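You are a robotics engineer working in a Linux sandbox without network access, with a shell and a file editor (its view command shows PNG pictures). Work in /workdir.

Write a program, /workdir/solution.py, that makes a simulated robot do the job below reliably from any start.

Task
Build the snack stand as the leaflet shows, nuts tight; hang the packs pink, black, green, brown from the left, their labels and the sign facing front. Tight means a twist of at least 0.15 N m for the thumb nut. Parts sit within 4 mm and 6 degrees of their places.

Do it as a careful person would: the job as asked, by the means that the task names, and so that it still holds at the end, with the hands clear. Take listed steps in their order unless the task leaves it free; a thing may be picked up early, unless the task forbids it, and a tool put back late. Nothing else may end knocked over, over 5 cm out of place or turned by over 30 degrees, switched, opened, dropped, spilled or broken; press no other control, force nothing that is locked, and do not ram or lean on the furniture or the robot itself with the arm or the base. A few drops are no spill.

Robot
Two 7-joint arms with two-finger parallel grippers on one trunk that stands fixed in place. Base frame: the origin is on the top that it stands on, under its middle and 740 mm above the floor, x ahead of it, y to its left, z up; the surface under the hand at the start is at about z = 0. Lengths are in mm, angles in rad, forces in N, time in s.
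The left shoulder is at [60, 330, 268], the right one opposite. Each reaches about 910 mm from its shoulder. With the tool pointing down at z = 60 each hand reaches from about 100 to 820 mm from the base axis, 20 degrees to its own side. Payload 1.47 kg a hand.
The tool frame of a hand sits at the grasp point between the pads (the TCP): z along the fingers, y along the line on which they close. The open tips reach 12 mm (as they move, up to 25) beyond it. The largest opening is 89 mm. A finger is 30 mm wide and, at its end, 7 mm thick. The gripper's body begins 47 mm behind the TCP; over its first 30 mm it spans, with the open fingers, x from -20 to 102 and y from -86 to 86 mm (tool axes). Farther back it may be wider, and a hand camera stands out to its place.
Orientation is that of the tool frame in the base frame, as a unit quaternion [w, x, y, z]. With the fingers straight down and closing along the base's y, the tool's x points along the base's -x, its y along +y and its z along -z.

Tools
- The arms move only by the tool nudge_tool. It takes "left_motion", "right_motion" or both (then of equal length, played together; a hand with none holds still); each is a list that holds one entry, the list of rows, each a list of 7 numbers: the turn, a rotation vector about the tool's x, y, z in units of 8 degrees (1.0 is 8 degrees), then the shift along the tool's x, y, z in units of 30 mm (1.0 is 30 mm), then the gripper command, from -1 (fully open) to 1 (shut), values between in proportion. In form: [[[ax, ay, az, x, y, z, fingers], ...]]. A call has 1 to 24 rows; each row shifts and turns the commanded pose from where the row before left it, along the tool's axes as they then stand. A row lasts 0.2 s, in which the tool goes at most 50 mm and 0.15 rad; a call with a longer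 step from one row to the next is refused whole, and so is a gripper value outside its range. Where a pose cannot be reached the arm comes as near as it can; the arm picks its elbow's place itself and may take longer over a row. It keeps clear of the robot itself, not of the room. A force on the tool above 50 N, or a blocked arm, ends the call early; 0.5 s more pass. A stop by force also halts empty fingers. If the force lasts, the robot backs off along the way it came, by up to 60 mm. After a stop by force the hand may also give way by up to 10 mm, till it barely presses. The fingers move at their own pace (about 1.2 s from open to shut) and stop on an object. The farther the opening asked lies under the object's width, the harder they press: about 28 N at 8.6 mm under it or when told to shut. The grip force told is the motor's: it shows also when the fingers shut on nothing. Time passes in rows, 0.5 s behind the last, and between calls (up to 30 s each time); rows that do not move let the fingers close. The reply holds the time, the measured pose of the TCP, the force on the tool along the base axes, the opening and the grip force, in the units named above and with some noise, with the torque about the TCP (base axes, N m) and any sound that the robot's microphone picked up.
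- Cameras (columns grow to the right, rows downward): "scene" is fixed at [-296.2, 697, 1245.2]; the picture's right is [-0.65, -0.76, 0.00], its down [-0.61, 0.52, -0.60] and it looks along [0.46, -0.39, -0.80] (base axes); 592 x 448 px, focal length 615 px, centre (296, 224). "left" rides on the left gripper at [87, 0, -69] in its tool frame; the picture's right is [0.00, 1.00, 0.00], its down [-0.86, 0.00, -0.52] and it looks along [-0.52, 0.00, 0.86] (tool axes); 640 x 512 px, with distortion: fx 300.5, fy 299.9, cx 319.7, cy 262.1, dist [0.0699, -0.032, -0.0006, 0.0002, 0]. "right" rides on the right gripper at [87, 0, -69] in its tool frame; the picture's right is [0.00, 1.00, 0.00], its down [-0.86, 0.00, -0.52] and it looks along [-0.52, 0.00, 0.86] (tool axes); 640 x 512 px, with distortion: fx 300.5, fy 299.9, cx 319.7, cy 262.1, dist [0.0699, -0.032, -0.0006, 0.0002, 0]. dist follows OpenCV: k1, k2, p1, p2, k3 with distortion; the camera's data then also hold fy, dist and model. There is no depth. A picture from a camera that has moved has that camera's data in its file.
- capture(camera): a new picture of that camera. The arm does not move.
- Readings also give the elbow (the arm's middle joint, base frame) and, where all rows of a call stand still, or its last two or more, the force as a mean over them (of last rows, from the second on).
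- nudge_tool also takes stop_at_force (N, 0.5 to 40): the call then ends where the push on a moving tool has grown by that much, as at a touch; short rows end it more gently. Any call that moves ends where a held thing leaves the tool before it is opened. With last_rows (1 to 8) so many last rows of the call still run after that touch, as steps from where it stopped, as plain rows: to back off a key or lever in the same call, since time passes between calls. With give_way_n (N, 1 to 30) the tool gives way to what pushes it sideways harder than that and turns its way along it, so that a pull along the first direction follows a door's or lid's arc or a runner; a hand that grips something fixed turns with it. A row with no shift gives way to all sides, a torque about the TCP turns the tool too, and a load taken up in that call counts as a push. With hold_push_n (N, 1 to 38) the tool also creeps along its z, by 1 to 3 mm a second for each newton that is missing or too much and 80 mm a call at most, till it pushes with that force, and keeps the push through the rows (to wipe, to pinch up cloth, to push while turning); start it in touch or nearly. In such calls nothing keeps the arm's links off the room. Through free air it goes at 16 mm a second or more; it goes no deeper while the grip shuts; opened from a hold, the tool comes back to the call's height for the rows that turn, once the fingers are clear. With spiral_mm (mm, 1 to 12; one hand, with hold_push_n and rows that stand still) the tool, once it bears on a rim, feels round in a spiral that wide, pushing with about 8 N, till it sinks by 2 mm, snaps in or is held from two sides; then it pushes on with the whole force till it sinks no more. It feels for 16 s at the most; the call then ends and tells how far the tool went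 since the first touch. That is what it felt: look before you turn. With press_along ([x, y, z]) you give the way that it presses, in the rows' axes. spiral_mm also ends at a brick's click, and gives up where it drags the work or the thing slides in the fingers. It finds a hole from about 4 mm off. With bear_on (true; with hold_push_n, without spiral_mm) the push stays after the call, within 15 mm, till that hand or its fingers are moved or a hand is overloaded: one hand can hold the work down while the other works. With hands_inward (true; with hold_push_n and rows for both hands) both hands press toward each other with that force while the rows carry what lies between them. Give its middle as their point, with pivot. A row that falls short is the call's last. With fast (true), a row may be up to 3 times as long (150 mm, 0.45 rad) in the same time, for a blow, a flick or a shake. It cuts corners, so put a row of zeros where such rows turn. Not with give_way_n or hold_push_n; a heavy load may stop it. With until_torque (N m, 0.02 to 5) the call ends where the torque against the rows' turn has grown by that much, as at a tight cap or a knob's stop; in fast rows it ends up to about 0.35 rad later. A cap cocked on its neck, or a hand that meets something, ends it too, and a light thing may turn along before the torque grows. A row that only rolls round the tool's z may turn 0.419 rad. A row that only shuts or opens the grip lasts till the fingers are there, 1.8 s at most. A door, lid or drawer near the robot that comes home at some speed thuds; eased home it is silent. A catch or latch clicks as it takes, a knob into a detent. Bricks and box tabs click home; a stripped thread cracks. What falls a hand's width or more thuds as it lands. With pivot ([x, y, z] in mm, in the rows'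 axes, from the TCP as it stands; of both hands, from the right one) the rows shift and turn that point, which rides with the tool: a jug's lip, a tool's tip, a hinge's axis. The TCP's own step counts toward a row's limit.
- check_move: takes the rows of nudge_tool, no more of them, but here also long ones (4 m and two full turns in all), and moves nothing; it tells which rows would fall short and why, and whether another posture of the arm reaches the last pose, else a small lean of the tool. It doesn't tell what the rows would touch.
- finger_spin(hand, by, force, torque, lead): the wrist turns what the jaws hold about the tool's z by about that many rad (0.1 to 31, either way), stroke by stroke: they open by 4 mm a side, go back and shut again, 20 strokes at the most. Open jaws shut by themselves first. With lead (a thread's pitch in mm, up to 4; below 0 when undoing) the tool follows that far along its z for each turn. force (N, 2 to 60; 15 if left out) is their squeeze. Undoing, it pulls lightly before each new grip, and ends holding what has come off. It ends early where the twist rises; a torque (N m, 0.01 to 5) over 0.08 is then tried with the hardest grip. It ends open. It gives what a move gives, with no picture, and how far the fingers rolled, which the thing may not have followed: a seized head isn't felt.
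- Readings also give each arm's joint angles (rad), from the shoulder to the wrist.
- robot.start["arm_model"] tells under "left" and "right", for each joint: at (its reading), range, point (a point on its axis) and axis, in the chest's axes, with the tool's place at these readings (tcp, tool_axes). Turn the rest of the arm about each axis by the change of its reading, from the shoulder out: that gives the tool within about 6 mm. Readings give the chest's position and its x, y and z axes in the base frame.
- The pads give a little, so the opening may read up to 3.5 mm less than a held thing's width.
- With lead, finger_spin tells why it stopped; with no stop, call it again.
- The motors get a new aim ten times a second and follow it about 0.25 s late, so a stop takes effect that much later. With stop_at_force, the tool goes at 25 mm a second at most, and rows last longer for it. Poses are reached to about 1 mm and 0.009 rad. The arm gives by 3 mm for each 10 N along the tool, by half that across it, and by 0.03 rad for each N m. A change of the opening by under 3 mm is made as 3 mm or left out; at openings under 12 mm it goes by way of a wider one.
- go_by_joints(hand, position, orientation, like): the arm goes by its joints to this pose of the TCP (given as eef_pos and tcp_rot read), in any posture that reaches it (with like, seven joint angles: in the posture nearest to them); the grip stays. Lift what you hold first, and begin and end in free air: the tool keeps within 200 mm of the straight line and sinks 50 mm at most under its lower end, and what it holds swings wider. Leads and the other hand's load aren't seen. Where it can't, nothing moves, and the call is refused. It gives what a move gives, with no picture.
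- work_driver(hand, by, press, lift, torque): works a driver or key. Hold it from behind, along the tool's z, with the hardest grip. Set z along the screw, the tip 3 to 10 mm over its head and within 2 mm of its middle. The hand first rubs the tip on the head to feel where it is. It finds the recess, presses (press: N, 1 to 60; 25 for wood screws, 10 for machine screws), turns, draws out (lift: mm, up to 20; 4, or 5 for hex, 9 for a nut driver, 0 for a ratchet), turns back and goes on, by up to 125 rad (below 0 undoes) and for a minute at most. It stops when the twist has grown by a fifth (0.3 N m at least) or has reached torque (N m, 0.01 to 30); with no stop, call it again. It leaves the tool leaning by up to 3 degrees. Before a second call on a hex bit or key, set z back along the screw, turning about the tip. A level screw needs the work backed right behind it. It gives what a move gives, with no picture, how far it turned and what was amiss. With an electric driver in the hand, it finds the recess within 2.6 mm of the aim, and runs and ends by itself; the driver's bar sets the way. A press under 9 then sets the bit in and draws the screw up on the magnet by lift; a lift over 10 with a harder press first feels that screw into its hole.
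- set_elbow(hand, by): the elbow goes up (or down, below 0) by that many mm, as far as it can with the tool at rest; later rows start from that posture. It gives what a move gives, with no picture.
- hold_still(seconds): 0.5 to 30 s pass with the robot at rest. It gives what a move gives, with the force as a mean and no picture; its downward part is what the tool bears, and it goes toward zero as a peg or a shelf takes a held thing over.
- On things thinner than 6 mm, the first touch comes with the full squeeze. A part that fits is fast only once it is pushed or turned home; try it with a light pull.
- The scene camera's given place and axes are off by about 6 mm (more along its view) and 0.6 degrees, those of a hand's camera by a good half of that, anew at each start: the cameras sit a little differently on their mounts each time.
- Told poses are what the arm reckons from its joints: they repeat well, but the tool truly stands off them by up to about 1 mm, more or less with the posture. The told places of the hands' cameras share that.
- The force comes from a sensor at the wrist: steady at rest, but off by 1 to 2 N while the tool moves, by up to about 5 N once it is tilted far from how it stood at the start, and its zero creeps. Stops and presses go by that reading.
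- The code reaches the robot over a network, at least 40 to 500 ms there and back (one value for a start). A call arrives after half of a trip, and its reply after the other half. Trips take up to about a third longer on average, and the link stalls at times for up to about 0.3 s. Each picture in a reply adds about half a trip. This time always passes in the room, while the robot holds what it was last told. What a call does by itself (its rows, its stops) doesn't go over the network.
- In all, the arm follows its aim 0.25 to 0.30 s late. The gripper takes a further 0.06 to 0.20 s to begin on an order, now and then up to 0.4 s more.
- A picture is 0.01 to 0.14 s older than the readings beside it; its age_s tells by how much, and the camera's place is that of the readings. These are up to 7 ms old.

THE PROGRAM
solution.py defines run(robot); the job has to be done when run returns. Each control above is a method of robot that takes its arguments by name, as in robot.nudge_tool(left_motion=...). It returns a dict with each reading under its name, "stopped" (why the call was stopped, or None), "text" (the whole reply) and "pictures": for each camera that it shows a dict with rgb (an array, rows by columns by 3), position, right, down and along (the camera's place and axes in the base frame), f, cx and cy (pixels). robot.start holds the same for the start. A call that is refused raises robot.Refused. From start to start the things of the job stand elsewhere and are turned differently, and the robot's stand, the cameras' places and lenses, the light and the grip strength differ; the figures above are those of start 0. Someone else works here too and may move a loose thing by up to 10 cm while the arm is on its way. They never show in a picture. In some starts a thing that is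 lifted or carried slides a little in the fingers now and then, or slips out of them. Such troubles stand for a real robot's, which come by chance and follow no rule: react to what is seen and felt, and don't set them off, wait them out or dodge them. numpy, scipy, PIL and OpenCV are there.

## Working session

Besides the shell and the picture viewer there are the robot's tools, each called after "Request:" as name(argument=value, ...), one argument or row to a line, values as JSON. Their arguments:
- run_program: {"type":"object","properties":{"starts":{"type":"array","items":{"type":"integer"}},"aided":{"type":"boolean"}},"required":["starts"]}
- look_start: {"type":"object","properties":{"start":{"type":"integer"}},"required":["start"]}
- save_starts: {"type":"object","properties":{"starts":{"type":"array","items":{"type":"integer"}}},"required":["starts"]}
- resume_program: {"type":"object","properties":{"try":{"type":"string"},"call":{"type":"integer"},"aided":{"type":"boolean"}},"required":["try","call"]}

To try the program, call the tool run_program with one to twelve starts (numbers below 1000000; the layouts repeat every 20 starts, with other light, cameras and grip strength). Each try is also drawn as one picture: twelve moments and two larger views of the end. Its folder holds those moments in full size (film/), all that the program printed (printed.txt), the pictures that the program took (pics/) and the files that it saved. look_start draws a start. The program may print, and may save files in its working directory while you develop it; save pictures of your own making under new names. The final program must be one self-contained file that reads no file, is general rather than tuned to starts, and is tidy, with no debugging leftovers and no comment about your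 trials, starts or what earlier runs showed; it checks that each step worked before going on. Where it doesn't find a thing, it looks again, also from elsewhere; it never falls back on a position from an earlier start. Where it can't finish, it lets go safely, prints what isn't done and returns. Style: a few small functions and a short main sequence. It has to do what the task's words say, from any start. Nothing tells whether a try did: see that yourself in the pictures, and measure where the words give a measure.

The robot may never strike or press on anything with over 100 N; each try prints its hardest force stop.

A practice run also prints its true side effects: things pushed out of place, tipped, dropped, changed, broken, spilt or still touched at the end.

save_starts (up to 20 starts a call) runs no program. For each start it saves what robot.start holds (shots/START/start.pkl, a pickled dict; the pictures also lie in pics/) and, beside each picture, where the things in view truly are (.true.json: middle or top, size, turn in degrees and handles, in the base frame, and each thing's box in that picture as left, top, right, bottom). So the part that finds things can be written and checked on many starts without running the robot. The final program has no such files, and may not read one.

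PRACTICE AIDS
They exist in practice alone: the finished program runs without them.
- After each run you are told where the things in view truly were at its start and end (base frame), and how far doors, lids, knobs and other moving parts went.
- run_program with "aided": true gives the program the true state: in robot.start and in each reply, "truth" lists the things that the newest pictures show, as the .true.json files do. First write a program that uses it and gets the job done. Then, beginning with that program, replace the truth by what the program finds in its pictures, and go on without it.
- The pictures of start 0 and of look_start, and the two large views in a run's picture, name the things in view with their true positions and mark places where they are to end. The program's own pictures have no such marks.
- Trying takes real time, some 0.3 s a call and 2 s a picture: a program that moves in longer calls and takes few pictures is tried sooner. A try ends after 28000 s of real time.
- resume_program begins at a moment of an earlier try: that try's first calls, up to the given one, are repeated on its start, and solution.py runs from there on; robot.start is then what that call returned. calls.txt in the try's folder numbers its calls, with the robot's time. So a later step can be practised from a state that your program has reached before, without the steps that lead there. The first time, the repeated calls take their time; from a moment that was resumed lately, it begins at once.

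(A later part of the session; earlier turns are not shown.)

View /workdir/runs/055_start292/film.png

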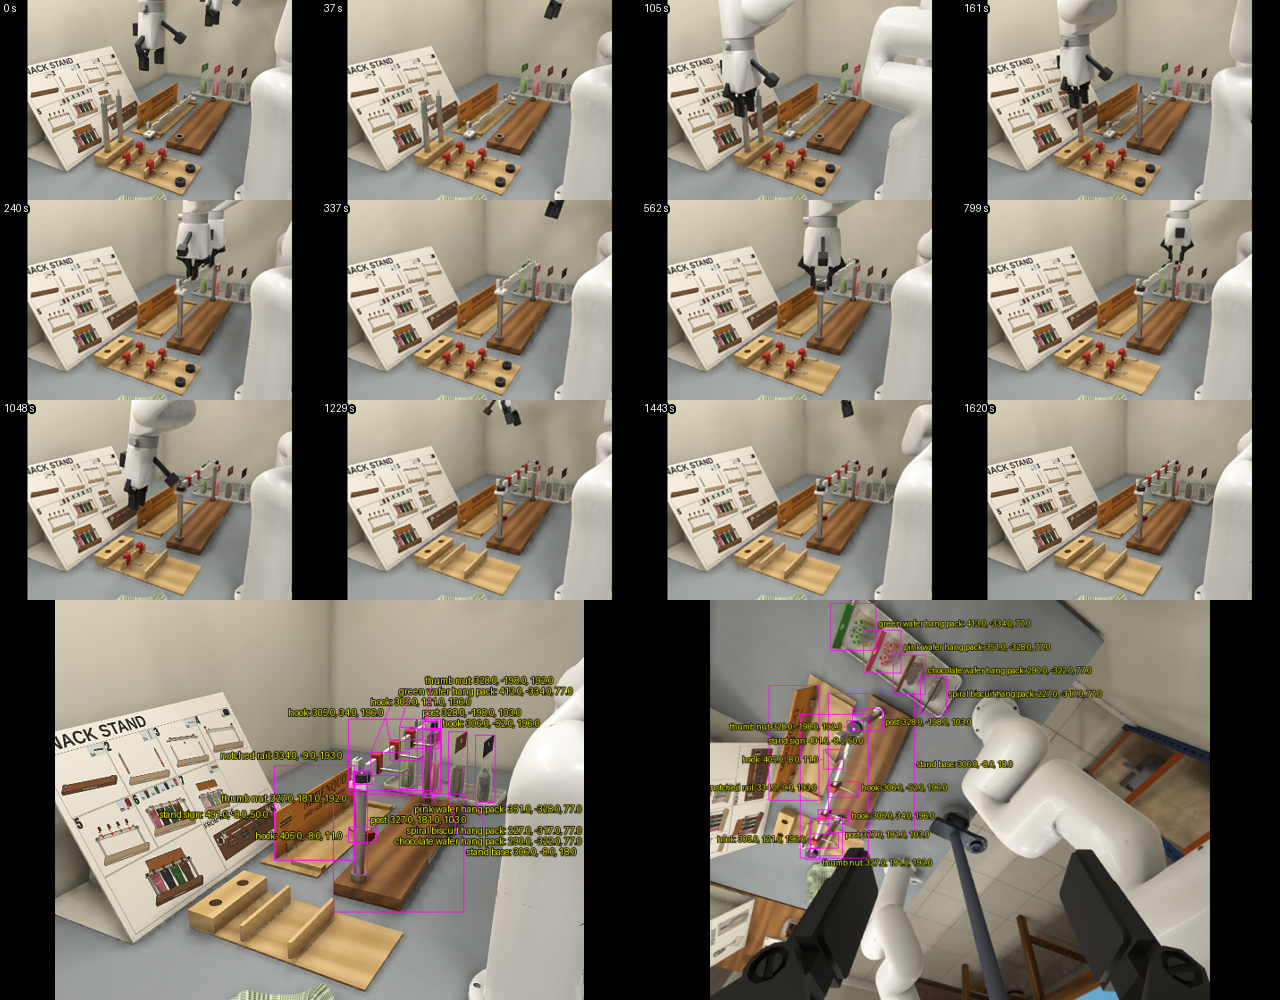

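View /workdir/runs/055_start318/film.png

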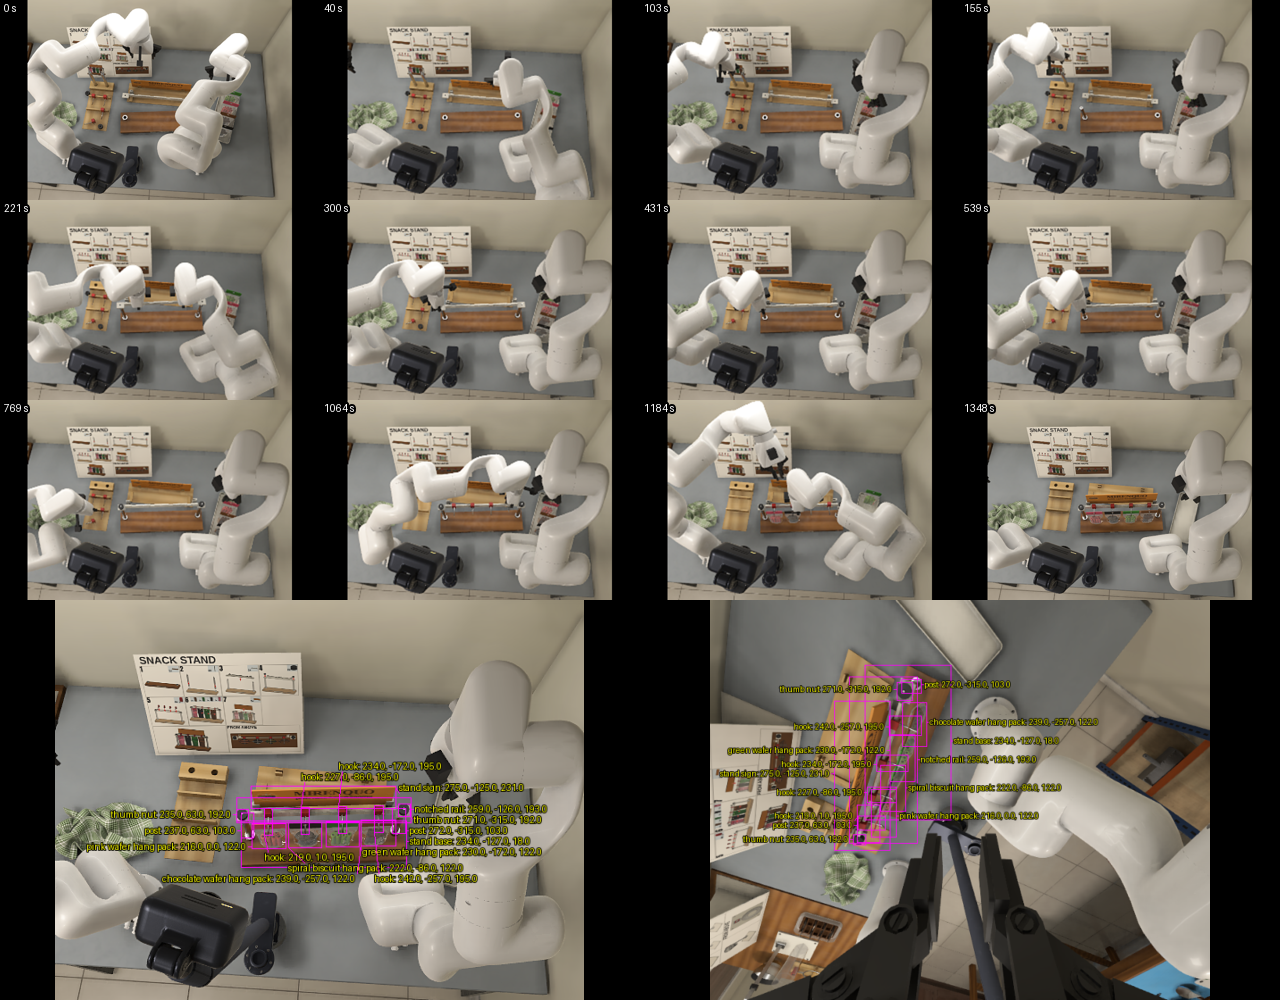

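```bash
cd /workdir && wc -l src/*.py && cat src/j_small.py
```

```text
    74 src/a_geom.py
   159 src/b_cam.py
   225 src/c_world.py
   237 src/d_arm.py
    63 src/dev0.py
   121 src/e_fit.py
    37 src/f_parts.py
   102 src/g_find.py
   213 src/h_hands.py
   236 src/i_job.py
   280 src/j_small.py
    92 src/k_main.py
    24 src/kin0.py
    80 src/zdev.py
  1943 total


# ---------------------------------------------------------------- nuts and hooks

TIGHT = 0.2  # N m: the twist that is asked for, with a margin for the sensor


def settle(job, part):
    """Sets a small part down on what lies right under it: pictures tell its height less well than its place."""
    gaps = []
    for ground in (job.walls, job.board, job.base):
        points, (low, high) = apply(inv(ground.rest) @ part.rest, part.balls()[:, None, :3]), ground.bounds.swapaxes(0, 1)
        gaps += list((points - high)[((points > low) & (points < high))[..., :2].all(-1), 2])
    part.rest = shift(z=-min((gap for gap in gaps if abs(gap) < 3.8), default=0)) @ part.rest


def sightings(job, model, pictures, near, reach):
    """The scores and poses at which the pictures show a small part like the model, within that reach of a place."""
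    seeds, found = [], []
    for spot in model.spots(pictures) + model.spots(pictures, 0.3):
        if norm(spot[:2, 3] - near[:2]) < reach and all(norm(spot[:3, 3] - seed) > 7 for seed in seeds):
            seeds.append(spot[:3, 3])
            levels = [0] + [top - 2 for ground, top in ((job.base, 22), (job.board, 30))
                            if ground.distance(seeds[-1] + top * Z) < 8]
            guesses = [shift(z=level) @ spot @ way for level in levels for way in model.ways]
            pose, score = best_fit(model, guesses, pictures, model.slack)
            depth, across, _ = apply(inv(job.leaflet.rest) @ pose, model.core)
            if score > 0.2 and -8 < apply(pose, model.core)[2] < 70 and (depth < -12 or abs(across) > 215):
                found.append((score, pose))
    return found


def round_up(job, pictures, near=np.zeros(3), reach=np.inf):
    """Gives the loose nuts and hooks, the likeliest first, the places at which the pictures show them within that reach."""
    def rank(entry):
        middle = apply(entry[1], kind[0].core)
        letdowns = sum(norm(middle - place) < 15 for place in job.letdowns)
        return job.board.distance(middle, 999.0) / 2000 + letdowns / 4 - entry[0]

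    for kind in (job.nuts, job.hooks):
        loose = [part for part in kind if not part.fitted]
        found = sightings(job, kind[0], pictures, near, reach + 15) if loose else []
        found += [(min(part.score, 0.5), part.rest) for part in loose
                  if part.rest is not None and norm(part.middle - near) > reach]
        found.sort(key=lambda entry: -entry[0])
        middles = [apply(pose, kind[0].core) for _, pose in found]
        found = [(score, pose) for k, (score, pose) in enumerate(found)
                 if all(norm(middles[k] - other) > (13 if score >= 0.5 else 22) for other in middles[:k])]
        for part, (part.score, part.rest) in zip(loose, sorted(found, key=rank) + 4 * [(0.0, None)]):
            if part.rest is not None:
                settle(job, part)
                note("round up", part.name, part.middle.round(), part.rest, part.score)


def inspect(job, kind):
    """Looks at the likeliest loose part of a kind from close by, or for it anew. Gives those that it could measure."""
    first = next(part for part in kind if not part.fitted)
    for attempt in range(6):
        if first.rest is not None:
            near = first.middle
            round_up(job, look(job.left, near, yaws=np.array(AROUND) + 25 * attempt, count=3), near, 60)
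            if measured := [part for part in kind if not part.fitted and part.score > 0.55]:
                return measured
            job.letdowns.append(near)
        if first.rest is None or attempt % 2:
            round_up(job, overview(job.left, 40 * attempt) + (overview(job.right, 40 * attempt) if attempt else []))
    raise Failed(f"a {first.name} is not to be found")


def offer(part, goal):
    """Carries a part to just beside its goal, where the camera sees both. Gives the picture."""
    (arm, grip), = part.grips.items()
    poses = approach(goal @ inv(grip))
    if not any(arm.travel(frame(at=-aside * unit(poses[0][:3, 0] * (1, 1, 0))) @ poses[0], poses) for aside in (25, 12, 0)):
        raise Failed(f"there is no free way for the {part.name}")
    return regard(arm, part)


def choose(job, measured, seats, lies):
    """One of the measured parts and a plan for it: to a seat, else onto the posts' block, to be taken anew from there."""
    small = job.nuts + job.hooks + [job.walls]
    for skew, aim, part in itertools.product((0, 7, -7, 14, -14), ("seat", "upright", "lying", "as it is"), measured):
        stops = [job.board.rest @ shift(z=30) @ lie for lie in lies]
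        stops = [stop for stop in stops if clearance(small, placed(stop, part.balls()), [part]).min() > 3]
        lying = [stop for stop in stops if (abs(stop[2, 2]) < 0.1 if part in job.nuts else stop[1, 2] > 0.8)]
        goals = {"seat": seats if skew == 0 else [], "upright": [stop for stop in stops if stop[2, 2] > 0.9],
                 "lying": lying if part.middle[2] < 33 or part.rest[1, 2] < 0.7 else [],
                 "as it is": [stop for stop in stops if part.fitted and stop[:3, 2] @ part.rest[:3, 2] > 0.9]}[aim]
        if goals and (plan := plan_grasp(job.left, part, goals, skew)):
            note("plan", aim, skew, plan[1], part.rest @ plan[0], plan[2] @ plan[0])
            return part, aim == "seat", skew, plan
    job.letdowns += [part.middle for part in measured]
    raise Failed(f"there is no room to grasp a {measured[0].name}")


def fetch(job, part, kind, seats, lies):
    """Takes a part that sits amiss, or a loose one of its kind, so that it can go to one of the seats: then its goal.

    A nut's faces look alike, so one that was set down on the way keeps the pose that it was given."""
    arm = job.left
    park(job.right)
    for stops in range(4):
        measured = [part] if part.fitted or stops and kind is job.nuts else inspect(job, kind)
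        arm.grip(part.grasps[0][1] + SPARE)
        chosen, direct, skew, (grasp, width, part.goal) = choose(job, measured, seats, lies)
        part.rest, chosen.rest = chosen.rest, part.rest
        take(part, {arm: grasp @ turn(Z, skew)}, width, width + SPARE, (2, 2, 0.1, 1, 1, 3))
        part.grips[arm] = inv(grasp)
        carry(part, shift(z=24) @ part.pose, 4)
        arm.move(shift(z=max(30, 115 - arm.aim[2, 3])) @ arm.aim)
        if direct:
            return
        offer(part, part.goal)
        carry(part, shift(z=15) @ part.goal)
        lower(part, part.goal, 2.5)
        let_go(part, width + SPARE)
    raise Failed(f"the {part.name} can't be turned as needed")


def set_nut(job, nut, hole):
    """Sets a nut on the stud in a hole of the rail, down to the thread. One that sinks past that is upside down."""
    if nut.fitted and nut.middle[2] < job.rail.rest[2, 3] + 17:
        nut.rest = flat(nut.middle - 6 * Z) @ OVERTURNED
    if not nut.grips:
        fetch(job, nut, job.nuts, [job.rail.rest @ hole @ flat(14 * Z, yaw) for yaw in range(0, 360, 20)], NUT_LIES)
    pictures = offer(nut, nut.goal)
    job.rail.check(pictures, STANDING)
    post, _ = fit(Thing("post", [("any", [STUD])]), job.rail.rest @ hole @ shift(z=-172), pictures,
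                  (0.5, 0.5, 0.1, 0.01, 0.01, 0.01), reaches=(4, 2.5, 2), spacing=1.5)
    seat = enter(nut, dither(flat(apply(post, (0, 0, 186)), yaw_of(nut.goal)), 0.9, 0.9), 9)
    let_go(nut, 36)
    verify(nut, seat, [job.left], (1, 1, 3, 2, 2, 0.1))


def run_down(arm):
    """Turns the nut in the hand down in short strokes, for the rail leaves little room, and gives the twist reached.

    Each stroke presses down, so that the loose post doesn't turn along."""
    def tool(angle, press=0.0):
        return shift(z=-press) @ start @ turn(Z, angle)

    def reach_back(angle):
        arm.grip(33)
        arm.move(tool(angle))

    start, most = arm.aim, 0.0
    stroke = [(tool(-23), 0), (tool(-23, 4), 0), (tool(0, 4), 0), (tool(23, 4), 0),
              (tool(23), 0), (tool(23), 33), (tool(0), 33), (tool(-23), 33)]
    reach_back(-23)
    for _ in range(25):
        if play({arm: 3 * stroke}, until_torque=0.12):
            reach_back(-23)
            zero = arm.torque[2]
            play({arm: stroke[:2]})
            for angle in range(-19, 23, 4):
                arm.move(tool(angle, 4))
                if (most := max(most, arm.torque[2] - zero)) > 1.4 * TIGHT:
                    break
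            arm.move(shift(z=4) @ arm.aim)
            if most > TIGHT:
                break
            reach_back(-23)
    reach_back(0)
    return most


def tighten(job, nut, hole):
    plate = job.rail.rest @ hole @ shift(z=8)
    arm = job.left if plate[1, 3] > job.rail.rest[1, 3] else job.right
    park(arm.other)
    grasp = grasp_at(np.r_[nut.rest[:2, 3], plate[2, 3] + 5], 26, yaw_of(plate) - 90 * np.sign(hole[1, 3]))
    take(nut, {arm: inv(nut.rest) @ grasp}, 25.6, 36, (2, 2, 0.3, 0.1, 0.1, 0.1), [turn(Z, 23), turn(Z, -23)])
    nut.grips = {}
    most = run_down(arm)
    note("twist", most)
    arm.narrowest = -np.inf
    arm.move(shift(z=60) @ arm.aim, 12)
    verify(nut, flat(np.r_[nut.rest[:2, 3], plate[2, 3]]), [arm], (1.5, 1.5, 3, 1, 1, 0.1))
    if most <= TIGHT:
        raise Failed("a nut doesn't get tight")


def set_hook(job, hook, notch):
    """Sets a hook astride the rail beside its notch, then into the notch."""
    if not hook.grips:
        fetch(job, hook, job.hooks, [job.rail.rest @ notch], HOOK_LIES)
    job.rail.check(offer(hook, job.rail.rest @ notch), STANDING)
    beside = shift(0, -7 * np.sign(notch[1, 3]), 6)
    astride = enter(hook, dither(job.rail.rest @ notch @ beside @ shift(z=4), 1, 0, 7), 15) @ shift(z=-4)
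    feel_height(hook, astride)
    carry(hook, shift(z=3) @ hook.pose)
    enter(hook, [goal for y in (0, 0.5) for goal in dither(astride @ inv(beside) @ shift(y=y), 0, 1, 7)], 6)
    let_go(hook, 24)
    verify(hook, job.rail.rest @ notch, [job.left], (1.5, 2, 2, 3, 3, 3), (3, 3, 3, 6, 8, 8))


# ---------------------------------------------------------------- packs

HOVERING = np.array([-84, 0, 59])
THREADING = ((-62, 0, 14), (-50, 0, 14), (-39, 0, 8), (-25.5, 0, 8))
HANGING = np.array([-25.5, 0, 2.7])


def watch(job, pack, hook):
    """Measures a pack in the right hand and its hook with the left hand's camera, from behind the stand if it gets there."""
    yaws = np.array((-150, -135, 180, -120) if job.right.aim[1, 3] < pack.pose[1, 3] else (165, 180, -165, -150, -135))
    behind = yaws if job.rail.rest[0, 0] > 0 else 180 - yaws
    job.left.grip(14)
    pictures = regard(job.right, pack, look(job.left, pack.pose[:3, 3], 290, 55, np.r_[behind, 180 - behind], 1))
    with contextlib.suppress(Failed):  # from the front, the pack hides the hook
        hook.check(pictures, (2, 1, 0.5, 1, 2, 3))


def plan_rescue(job, pack):
    """A plan to stand a lying pack in the tray or on the bare table about it, else to lay it there in better reach."""
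    around = [spot[:3, 3] for spot in dither(flat(np.r_[apply(pack.rest, -60 * Z)[:2], 132.5]), 70, 70, 13)]
    places = job.slots + [place for place in around if norm(place - job.slots).min() > 95 and place[0] > 150]
    upright = [flat(place, yaw) for yaw in sorted(range(-180, 180, 30), key=abs) for place in places]
    lying = [flat(place - 115 * Z, yaw) @ turn(Y, 82) @ inv(POUCH) @ way
             for yaw in (90, 60, 120, 30, 0) for place in places for way in BOTH_WAYS]
    others = [thing for thing in job.room if thing not in (job.walls, job.clutter)]
    for goals in (upright, lying):
        goals = [goal for goal in goals if clearance(others, placed(goal, pack.balls()), [pack]).min() > 8]
        if goals and (plan := plan_grasp(job.right, pack, goals, rise=80, grasps=POUCH_GRASPS)):
            note("stand up", pack.rest @ plan[0], plan[2], plan[2] @ plan[0])
            return plan
    raise Failed(f"there is no room to stand the {pack.name} up")


def stand_up(job, pack):
    """Takes a lying pack by the sides of its soft pouch, as deep as the fingers get, and sets it down as planned."""
    arm = job.right
    if not pack.grips:
        grasp, _, pack.goal = plan_rescue(job, pack)
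        high, *_, there = approach(pack.rest @ grasp)
        pack.misses.append(there)
        arm.grip(89)
        if not arm.travel(high, [there, shift(z=80) @ there]):
            raise Failed(f"the right hand can't reach the {pack.name}")
        arm.move(there, 3, stop_at_force=4)
        pack.origin, pack.grips[arm], arm.narrowest = pack.rest, inv(arm.here) @ pack.rest, 8
        play({arm: 2 * [(arm.aim, 0)]})
        carry(pack, shift(z=80) @ pack.pose, 10)
    above = shift(z=70) @ pack.goal
    bring(pack, [above], *(inv(above) @ shift(z=up) @ pack.goal for up in (0, 125)))
    lower(pack, shift(z=-10) @ pack.goal, 3)
    let_go(pack, 89, 125)
    pack.rest = pack.goal
    park(arm)
    survey(job)


def set_pack(job, pack, hook, notch):
    """The right hand threads a pack on a hook, unless it hangs there already."""
    def at(point):
        return frame(job.rail.rest[:3, :3], apply(hook.rest, point))

    arm, hook.rest = job.right, job.rail.rest @ notch
    for _ in range(2):
        if (pack.origin if pack.grips else pack.rest)[2, 2] < 0.7:
            stand_up(job, pack)
    if not pack.grips and norm((pack.rest - at(HANGING))[:3, 3]) > 25:
        park(job.left)
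        if not (plan := plan_grasp(arm, pack, [at(HANGING)], rise=165, lead=frame(at=HOVERING - HANGING - 45 * Z))):
            raise Failed(f"there is no room to grasp the {pack.name}")
        take(pack, {arm: plan[0]}, 3.0, 20, (3, 1, 0.3, 0.3, 1, 3), [shift(z=165)])
        carry(pack, shift(z=165) @ pack.pose, 10)
    if pack.grips:
        park(job.left)
        bring(pack, [at(HOVERING)], *(frame(at=point - HOVERING) for point in (THREADING[0], HANGING)))
        carry(pack, at(THREADING[0]), 5, stop_at_force=3)
        watch(job, pack, hook)
        carry(pack, at(THREADING[0]))
        if any(carry(pack, at(point), 2, stop_at_force=3) for point in THREADING[1:]) \
                or lower(pack, at(HANGING - 8 * Z), 3) < 2:
            for point in (*THREADING[::-1], HOVERING):
                carry(pack, at(point))
            raise Failed(f"the {pack.name} missed its hook")
        let_go(pack, 14)
    verify(pack, at(HANGING), [job.left], (6, 2, 2, 4, 4, 6), (15, 6, 5, 12, 12, 25))
```

```bash
cd /workdir && cat src/h_hands.py src/c_world.py
```

```text
# ---------------------------------------------------------------- taking, carrying and letting go

IN_HAND = np.array([1.5, 0.4, 1.5, 1.0, 3, 1.0])
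SPARE = 10.0


def grasp_at(point, width, yaw=0.0, pitch=0.0):
    """The tool pose that has the middle of its fingertips at the point, when the jaws are that far apart."""
    return pointing(point, yaw, pitch) @ shift(z=-tip_reach(width))


def pinches(height, face, width, yaws, pitches, spared=()):
    """Ways to pinch a part about a height on its z, by a face (half width, half height): cost, width and the tool's pose."""
    patch = np.array(list(itertools.product(np.linspace(-face[0], face[0], 9), [0], np.linspace(-face[1], face[1], 9))))
    found = []
    for pitch, aside, depth in itertools.product(pitches, range(-12, 13, 3), np.arange(-4.5, 10, 1.5)):
        pad = pointing((0, 0, 0), 0, pitch) @ shift(aside, 0, depth)
        x, _, z = apply(inv(pad), patch).T
        share = np.mean((np.abs(x) < 14) & (z < 0))
        if share > 0.25 and all(abs(x) > 19 or z > 3 for x, _, z in (apply(inv(pad), (0, 0, up - height)) for up in spared)):
            tool = pad @ shift(z=-tip_reach(width))
            found += [(1 / share + abs(aside) / 10, width, flat(height * Z, yaw) @ tool) for yaw in yaws]
    return found


def leaning(tools):
    """For each tool pose, a cost for its lean; infinite where that is too much."""
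    lean = np.degrees(np.arccos(np.clip(-tools[:, 2, 2], -1, 1)))
    return np.where((lean < 57) & (np.abs(tools[:, 2, 1]) < 0.55), lean / 12, np.inf)


def crowding(arm, part, tools, widths):
    """For each tool pose at a part, a cost for its lean and the open hand's lack of room; infinite where it won't do."""
    others, costs = [thing for thing in arm.room if thing is not part and thing.name != "clutter"], leaning(tools)
    hands = {width: hand_balls(width + SPARE) for width in set(widths)}
    balls = np.array([placed(tool, hands[width]) for tool, width in zip(tools, widths)])
    costs[apart(balls, np.vstack([arm.chain.column, arm.other.chain.column])) < 4] = np.inf
    for height in (-0.5, 5, 12, 25, 45, 70):
        left = np.isfinite(costs)
        if left.any():
            gaps = clearance(others, balls[left] + (0, 0, height, 0)).min(1)
            costs[left] += np.where(gaps > 0.9, 0.1 * np.maximum(0, 5 - gaps) ** 2 * (height > 0), np.inf)
    return costs


def approach(pose):
    """The poses by which a hand comes to a grasp: high over it, just short of it, and there."""
    return shift(z=max(45, 98 - pose[2, 3])) @ pose, shift(z=25) @ pose, pose


def plan_grasp(arm, part, goals, skew=0.0, rise=0.0, lead=np.eye(4), grasps=()):
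    """A good grasp with which the arm can bring the part to one of the goals: the grasp, its width and that goal.

    With skew the hand comes turned by so many degrees, and the jaws set the part square.
    The part has to rise by so much as it is taken, and the lead, a pose in the goal's frame, has to be in reach too."""
    def reaches(tool, rise=0.0):
        key, (high, *rest) = tuple(np.round(tool[:3] / (0.1, 0.1, 0.1, 60)).flat), approach(tool)
        if key not in hopeless and not len(arm.choices(high, rest + [shift(z=rise) @ tool], 0.06)):
            hopeless.add(key)
        return key not in hopeless

    costs, widths, grasps = map(np.array, zip(*grasps or part.grasps))
    tools, hopeless = part.rest @ grasps @ turn(Z, skew), set()
    costs += sum(6 * (norm(((tools - missed) / (1, 1, 1, 30)).reshape(-1, 16)) < 1) for missed in part.misses)
    usable = np.isfinite(leaning(tools) + np.min([leaning(goal @ grasps) for goal in goals], 0))
    order = np.flatnonzero(usable)[np.argsort((costs + leaning(tools))[usable])]
    for batch in (order[first:first + 300] for first in range(0, len(order), 300)):
        totals = costs[batch] + crowding(arm, part, tools[batch], widths[batch])
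        for k in filter(lambda k: reaches(tools[k], rise), batch[np.argsort(totals)[:np.isfinite(totals).sum()]]):
            ends = crowding(arm, part, np.array(goals) @ grasps[k], [widths[k]] * len(goals))
            for j in np.argsort(ends, kind="stable")[:np.isfinite(ends).sum()]:
                if reaches(goals[j] @ grasps[k]) and reaches(goals[j] @ lead @ grasps[k]):
                    return grasps[k], widths[k], goals[j]
    return None


def take(part, grasps, width, opening, slack, later=()):
    """Grips the part with each of these hands at its grasp (in the part's frame), after a last look from above."""
    part.rest, seen = part.pose, {}
    for arm, grasp in grasps.items():
        arm.grip(opening)
        high, *rest = approach(part.rest @ grasp)
        if not arm.travel(high, rest + [part.rest @ change @ grasp for change in later]):
            part.misses.append(rest[-1])
            raise Failed(f"the {arm.side} hand can't reach the {part.name}")
    for arm, grasp in grasps.items():
        part.check([arm.capture()], slack, frame(part.rest[:3, :3].T, part.core))
        seen[arm] = approach(part.rest @ grasp)
    if not any(move({arm: poses[k] for arm, poses in seen.items()}, step, stop_at_force=6) for k, step in ((1, 5), (2, 3))):
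        play({arm: [(arm.aim, 0)] for arm in grasps})
        if all(-2 < arm.width - width < 2 for arm in grasps):
            part.origin = part.origin if part.grips else part.rest
            for arm, grasp in grasps.items():
                part.grips[arm], arm.narrowest = inv(grasp), width - 2
            return
        play({arm: [(arm.aim, opening)] for arm in grasps})
    part.misses += [poses[2] for poses in seen.values()]
    move({arm: poses[0] for arm, poses in seen.items()}, 12)
    raise Failed(f"the {part.name} was missed")


def carry(part, goal, step=20.0, **options):
    """Moves the hands that hold the part so that it goes straight to the goal."""
    start, part.fitted = part.pose, False
    count = max(stages(arm.aim, goal @ inv(start) @ arm.aim, step, step / 5) for arm in part.grips)
    return play({arm: [(pose @ inv(start) @ arm.aim, arm.asked) for pose in between(start, goal, count)]
                 for arm in part.grips}, **options)


def bring(part, goals, *then):
    """Takes a part in one hand through free air to the first goal that works; the moves after it are in its frame."""
    (arm, grip), = part.grips.items()
    if not any(arm.travel(goal @ inv(grip), [goal @ change @ inv(grip) for change in then], upright=True) for goal in goals):
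        raise Failed(f"there is no free way for the {part.name}")


def actual(part, arm=None):
    """Where a held part is, by the measured place of (one of) its hands."""
    arm = arm or next(iter(part.grips))
    return arm.here @ part.grips[arm]


def regard(arm, part, pictures=None):
    """Measures how the part sits in the hand, also where it has slid. Gives the pictures."""
    pictures, about, held = pictures or [arm.capture()], inv(part.grips[arm]), actual(part, arm)
    pose, score = fit(part, held, pictures, IN_HAND, about, (5, 3, 2, 2))
    note(part.name, "in hand", pose, score, untwist(inv(held @ about) @ pose @ about))
    if score < 0.7:
        slid = [held @ about @ twist((x, 0, z, 0, angle, 0)) @ inv(about) for x in (-5, 0, 5)
                for z in range(-4, part.slide + 1, 4) for angle in range(-part.slide, part.slide + 1, 12)]
        near, fair = fit(part, held, pictures, 2 * IN_HAND, about)
        far, best = best_fit(part, slid, pictures, 2 * IN_HAND, about)
        note(part.name, "slid?", far, fair, best, untwist(inv(held @ about) @ far @ about))
        if max(fair, best) > score + 0.15:
            pose = far if best > fair + 0.08 else near
    part.grips[arm] = inv(arm.here) @ pose
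    return pictures


def regard_together(part):
    """Measures a long part in two hands; where these disagree, from the pose that suits both. Gives each hand's pictures."""
    held, views = actual(part), {arm: regard(arm, part) for arm in part.grips}
    if norm(np.subtract(*(actual(part, arm)[:3, 3] for arm in views))) > 7:
        pose, _ = best_fit(part, dither(held, 0, 8, 9), sum(views.values(), []), (2, 5, 0.5, 0.3, 2, 1))
        note(part.name, "together", pose, _)
        for arm, pictures in views.items():
            part.grips[arm] = inv(arm.here) @ pose
            regard(arm, part, pictures)
    return views


def lower(part, goal, force):
    """Lowers a held part to the goal, or till it bears with that force. Tells how far over the goal it then is."""
    end = shift(z=-0.55 * force) @ goal
    carry(part, end, np.clip(norm((end - part.pose)[:3, 3]) / 23, 1, 5), stop_at_force=force)
    return actual(part)[2, 3] - goal[2, 3]


def feel_height(part, rest):
    """Lowers a part onto something where it would have that pose at rest. The touch tells how deep it sits in the hand."""
    (arm, _), = part.grips.items()
    error = lower(part, shift(z=-4) @ rest, 3) - 4
    note("felt", error)
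    part.grips[arm] = inv(arm.here) @ shift(z=-error) @ actual(part)


def enter(part, goals, depth):
    """Tries one goal after the other, each that deep in an opening, till the part goes in. Gives the one that worked."""
    for goal in goals:
        carry(part, shift(z=max(depth + 2, (part.pose - goal)[2, 3])) @ goal)
        left = lower(part, goal, 3.5)
        note("enter", left)
        if left < depth / 2:
            return goal
        carry(part, shift(z=3) @ part.pose)
    raise Failed(f"the {part.name} doesn't go in")


def press_home(part, seat, force):
    left = lower(part, seat, force)
    note("home", left)
    if abs(left) > 4.5:
        raise Failed(f"the {part.name} doesn't go home")


def dither(goal, x, y, count=13):
    """Poses to try in turn: the goal, then others by steps of x and y along its axes."""
    steps = itertools.product(range(-4, 5) if x else [0], range(-4, 5) if y else [0])
    return [goal @ shift(i * x, j * y) for i, j in sorted(steps, key=norm)[:count]]


def let_go(part, opening, away=60.0):
    """Opens the hands that hold the part and raises them."""
    hands, part.rest, part.grips = list(part.grips), actual(part), {}
    for arm in hands:
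        arm.narrowest = -np.inf
    play({arm: [(arm.aim, opening)] for arm in hands})
    move({arm: shift(z=away) @ arm.aim for arm in hands}, 12)


def verify(part, seat, arms, slack, limits=(3, 3, 3, 6, 6, 6)):
    """Checks that pictures show the part at its seat, if need be from other sides. Seen near it, it counts as fitted."""
    for attempt in range(3):
        part.rest, part.fitted, yaws = seat, False, np.array(AROUND) + 30 * attempt
        pictures = look(arms[0], part.middle, 280, 45, yaws) if attempt else [arm.capture() for arm in arms]
        with contextlib.suppress(Failed):
            part.check(pictures, slack)
            part.fitted = True
            if (np.abs(untwist(inv(seat) @ part.rest)) < limits).all():
                return
    raise Failed(f"the {part.name} doesn't sit as it should")


# ---------------------------------------------------------------- solids and clearance

class Solid:
    """A convex body: its corners, the planes of its faces and its edges."""

    def __init__(self, corners):
        self.corners = np.array(corners, float)
        hull = ConvexHull(self.corners)
        planes, face = np.unique(hull.equations.round(4), axis=0, return_inverse=True)
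        pairs = [(i, j) for i, others in enumerate(hull.neighbors) for j in others if face[i] < face[j]]
        self.normals, self.offsets = planes[:, :3], planes[:, 3]
        self.edges = self.corners[[np.intersect1d(*hull.simplices[[i, j]]) for i, j in pairs]]
        self.edge_faces, self.middle = face[np.array(pairs)], self.corners.mean(0)
        self.radius = norm(self.corners - self.middle).max()

    def entry(self, eye, points):
        """How far along the way from the eye to each point the ray enters the body (1: at the point; inf: never)."""
        height, rate = self.normals @ eye + self.offsets, (points - eye) @ self.normals.T
        crossing = -height / np.where(np.abs(rate) < 1e-9, 1e-9, rate)
        enter, leave = np.where(rate < 0, crossing, 0).max(1), np.where(rate >= 0, crossing, np.inf).min(1)
        return np.where(enter < leave, enter, np.inf)

    def outline(self, eye, spacing):
        """Points about so far apart on the body's outline as the eye sees it, and the outward direction at each."""
        front = (self.normals @ eye + self.offsets > 0)[self.edge_faces]
        edges = self.edges[front[:, 0] != front[:, 1]]
        way = edges[:, 1] - edges[:, 0]
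        ends = np.r_[0, np.cumsum(norm(np.cross(way, unit(edges.mean(1) - eye))))]
        count = max(10, int(ends[-1] / spacing))
        index, part = np.divmod(np.interp((np.arange(count) + 0.5) * ends[-1] / count, ends, np.arange(len(ends))), 1)
        index = index.astype(int)
        points = edges[index, 0] + way[index] * part[:, None]
        outward = unit(np.cross(way[index], points - eye))
        return points, outward * np.sign(((points - self.middle) * outward).sum(1, keepdims=True))


def box(x0, x1, y0, y1, z0, z1):
    return Solid(list(itertools.product((x0, x1), (y0, y1), (z0, z1))))


def rod(start, end, radius, sides=20):
    axis = unit(np.subtract(end, start))
    across = unit(np.cross(axis, X if abs(axis[0]) < 0.7 else Y))
    angles = np.linspace(0, 2 * np.pi, sides, endpoint=False)[:, None]
    ring = radius * (np.cos(angles) * across + np.sin(angles) * np.cross(axis, across))
    return Solid(np.vstack([ring + start, ring + end]))


def lid(solid):
    """The top of a box."""
    low, high = solid.corners.min(0), solid.corners.max(0)
    return box(low[0], high[0], low[1], high[1], high[2], high[2] + 0.1)


def disc(x, y, z, radius):
    return rod((x, y, z - 0.1), (x, y, z), radius)


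def joined(*solids):
    return Solid(np.vstack([solid.corners for solid in solids]))


def mirrored(*solids, flip=(1, -1, 1)):
    return [*solids] + [Solid(solid.corners * flip) for solid in solids]


def finger_solids(opening):
    """The fingers, their links and the gripper's body, in the tool frame."""
    gap, tip = opening / 2, tip_reach(opening)
    root = box(-15, 15, gap + 3, gap + 20, tip - 52, tip - 39)
    return [box(-38, 38, -60, 60, -150, -66)] + mirrored(
        box(-16, 16, gap, gap + 7, tip - 39, tip), box(-11, 11, gap + 7, gap + 13.5, tip - 50, tip - 13),
        joined(root, box(-15, 15, gap + 12, gap + 34, tip - 69, tip - 55)), joined(root, box(-15, 15, 12, 44, -90, -70)))


def hand_balls(opening):
    """The gripper and its camera as balls (x, y, z, radius) in the tool frame."""
    gap, tip = opening / 2, tip_reach(opening)
    swing = np.arcsin((gap - 8.9) / 55)
    side = [(x, gap + y, tip - z, 1.0) for x in (-15, -7.5, 0, 7.5, 15) for y in (1, 6) for z in (1, 7, 14, 24, 37)]
    side += [(x, gap + 9.5, tip - z, 4.0) for x in (-7, 7) for z in (16, 26, 36)]
    side += [(x, gap + y, tip - z, 9.0) for x in (-8, 8) for y, z in ((12, 46), (19, 54), (26, 62))]
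    side += [(0, 35 + length * np.sin(swing + lead), length * np.cos(swing + lead) - 92, 7.0)
             for length, lead in ((51, 0.2), (51, 0.42), (39, 0.42))]
    side += [(x, y, -59, 13.0) for x in (-9, 21) for y in (14, 40)]
    side += [(5, 25, -85, 30.0), (2, 18, -120, 38.0), (93, 4, -80, 21.0), (-44, 10, -92, 17.0), (-44, 10, -110, 17.0)]
    middle = [(0, 0, -150, 46.0), (68, 0, -100, 12.0), (50, 0, -115, 12.0)]
    return np.array(side + [(x, -y, z, r) for x, y, z, r in side] + middle)


def placed(pose, balls):
    return np.c_[apply(pose, balls[:, :3]), balls[:, 3]]


def solids_of(shape):
    return [solid for _, solids in shape for solid in solids]


class Thing:
    """Something in the room: its shape (paints with their solids) and where it rests, or else how hands hold it."""

    def __init__(self, name, shape, pose=None):
        self.name, self.shape, self.rest, self.grips, self.fitted = name, shape, pose, {}, False
        self.solids = solids_of(shape)
        self.bounds = np.array([(solid.corners.min(0), solid.corners.max(0)) for solid in self.solids])

    @property
    def pose(self):
        return next((arm.aim @ grip for arm, grip in self.grips.items()), self.rest)

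    def balls(self):
        """Points (radius 0) spread through its solids' boxes."""
        return np.array([point for low, high in self.bounds for point in itertools.product(
            *(np.linspace(a, b, int((b - a) / 14) + 2) for a, b in zip(low, high)), [0.0])])

    def distance(self, points, reach=110.0):
        """How far the points lie from its solids' boxes, up to the reach."""
        local = (self.pose[:3, :3].T @ (points.reshape(-1, 3) - self.pose[:3, 3]).T).astype(np.float32)
        low, high = self.bounds.astype(np.float32).transpose(1, 2, 0)[..., None]
        near = ((local > low.min(1) - reach) & (local < high.max(1) + reach)).all(0)
        local, gaps = np.compress(near, local, 1)[:, None], np.full(len(near), reach)
        outside = np.maximum(low - local, local - high)
        gaps[near] = (np.sqrt((np.maximum(outside, 0) ** 2).sum(0)) + np.minimum(outside.max(0), 0)).min(0)
        return gaps.reshape(points.shape[:-1])


def clearance(room, balls, ignore=()):
    """The gap between each ball and the nearest of the things that rest in the room."""
    return np.min([thing.distance(balls[..., :3]) for thing in room
                   if thing.rest is not None and not thing.grips and thing not in ignore], 0) - balls[..., 3]


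def apart(sets, balls):
    """The least gap between each of some sets of balls and the other balls."""
    gaps = (cdist(sets[..., :3].reshape(-1, 3), balls[:, :3]) - balls[:, 3]).min(1)
    return (gaps.reshape(len(sets), -1) - sets[..., 3]).min(1)


# ---------------------------------------------------------------- arm kinematics

WRIST = 12


def stages(start, end, step, angle=7.0):
    """How many steps of at most so many mm and degrees lead from start to end."""
    change = untwist(inv(start) @ end)
    return int(max(1, np.ceil(norm(change[:3]) / step), np.ceil(norm(change[3:]) / angle)))


def between(start, end, count):
    """So many poses along the straight way from start (left out) to end."""
    spin, way = untwist(inv(start) @ end)[3:], end[:3, 3] - start[:3, 3]
    return [frame(at=way * k / count) @ start @ twist(np.r_[0, 0, 0, spin * k / count]) for k in range(1, count + 1)]


class Chain:
    """The joints of one arm. All methods work on many postures at once."""

    def __init__(self, model, chest):
        self.zero, self.limits = np.array(model["at"]), np.array(model["range"])
        self.limits[3] += (0.8, -0.06)  # a stretched or a fully folded elbow would swing out sideways
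        self.points, self.axes = apply(chest, model["point"]), unit(np.array(model["axis"]) @ chest[:3, :3].T)
        left, _, right = np.linalg.svd(np.array(model["tool_axes"]).T)
        self.tool = chest @ frame(left @ right, model["tcp"])
        self.column = np.array([(*self.points[0][:2], z, 84 if z < 100 else 77) for z in range(0, 271, 30)])

    def forward(self, joints):
        """The tool's poses and the joints' points and axes."""
        rot, at, points, axes = np.tile(np.eye(3), (len(joints), 1, 1)), np.zeros((len(joints), 3)), [], []
        for point, axis, angles in zip(self.points, self.axes, (joints - self.zero).T[..., None, None]):
            points.append(rot @ point + at)
            axes.append(rot @ axis)
            cross = np.cross(np.eye(3), axis)
            rot = rot @ (np.eye(3) + np.sin(angles) * cross + (1 - np.cos(angles)) * (cross @ cross))
            at = points[-1] - rot @ point
        poses = np.tile(np.eye(4), (len(joints), 1, 1))
        poses[:, :3, :3], poses[:, :3, 3] = rot, at
        return poses @ self.tool, np.stack(points, 1), np.stack(axes, 1)

    def solve(self, pose, joints, steps=8, weights=np.ones(7)):
        """The postures nearest to these that reach the pose, and which of them got there."""
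        joints = np.array(joints, float)
        for _ in range(steps):
            tools, points, axes = self.forward(joints)
            error = np.c_[(pose[:3, 3] - tools[:, :3, 3]) / 300,
                          Rotation.from_matrix(pose[:3, :3] @ tools[:, :3, :3].transpose(0, 2, 1)).as_rotvec()]
            if np.abs(error).max() < 2e-3:
                break
            slope = np.concatenate([np.cross(axes, tools[:, None, :3, 3] - points) / 300, axes], 2) * weights[:, None]
            change = (slope @ np.linalg.solve(slope.transpose(0, 2, 1) @ slope + 1e-3 * np.eye(6), error[..., None]))
            joints += change[..., 0] * weights / np.maximum(1, np.abs(change).max(1) / 0.5)
        return joints, np.abs(error).max(1) < 4e-3

    def slack(self, joints):
        return np.minimum(joints - self.limits[:, 0], self.limits[:, 1] - joints).min(-1)

    def postures(self, pose):
        """Different postures for one pose, within the joints' ranges."""
        way = pose[:3, 3] - 150 * pose[:3, 2] - self.points[0]
        heading = np.arctan2(way[1], way[0]) * np.sign(self.axes[0, 2])
        seeds = [(heading + swing, -0.3, -swing, 2.1, wrist, 1.3, 0)
                 for swing in (0, -0.25, 0.25, -0.5, 0.5, -0.8, 0.8, -1.1, 1.1) for wrist in (0, -1.2, 1.2)]
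        joints, reached = self.solve(pose, seeds, 30, np.array([0.15, 1, 1, 1, 1, 1, 1]))
        joints[:, ::2] = np.radians(wrap(np.degrees(joints[:, ::2])))
        joints = joints[reached & (self.slack(joints) > 0.03) & (np.abs(joints[:, 4]) < 2.2) & (joints[:, 5] > 0)]
        return joints[np.unique(np.round(joints / 0.15), axis=0, return_index=True)[1]]

    def balls(self, joints, hand):
        """Balls for the shoulder's housing (first), the links, the wrist (from WRIST on) and the hand."""
        tools, points, axes = self.forward(joints)
        shoulder, top, elbow, wrist, flange = (points[:, k] for k in (1, 2, 3, 4, 6))
        root = wrist + axes[:, 4] * ((elbow - wrist) * axes[:, 4]).sum(1, keepdims=True)
        outward = np.sign(self.points[0, 1]) * axes
        links = [(shoulder - 75 * outward[:, 1], 58)]
        links += [(shoulder + (top - shoulder) * part, 58) for part in (0.35, 0.65, 0.9)]
        links += [(elbow, 68), (elbow + 65 * outward[:, 3], 56)]
        links += [((elbow + root) / 2 + (wrist - root) * 0.17 + 88 * outward[:, 3], 42)]
        links += [(root + (wrist - root) * part + aside * outward[:, joint], radius) for part, joint, aside, radius in (
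            (0.32, 3, 72, 48), (0.31, 3, 0, 52), (0.55, 3, 0, 46), (0.76, 5, 35, 44), (0.97, 5, 52, 42))]
        links += [(wrist, 58), (flange - 80 * tools[:, :3, 2], 50), (flange - 30 * tools[:, :3, 2], 44)]
        arm = np.stack([np.c_[centre, np.full(len(joints), radius)] for centre, radius in links], 1)
        centres = np.einsum("nij,kj->nki", tools[:, :3, :3], hand[:, :3]) + tools[:, None, :3, 3]
        return np.concatenate([arm, np.dstack([centres, np.tile(hand[:, 3], (len(joints), 1))])], 1)
```

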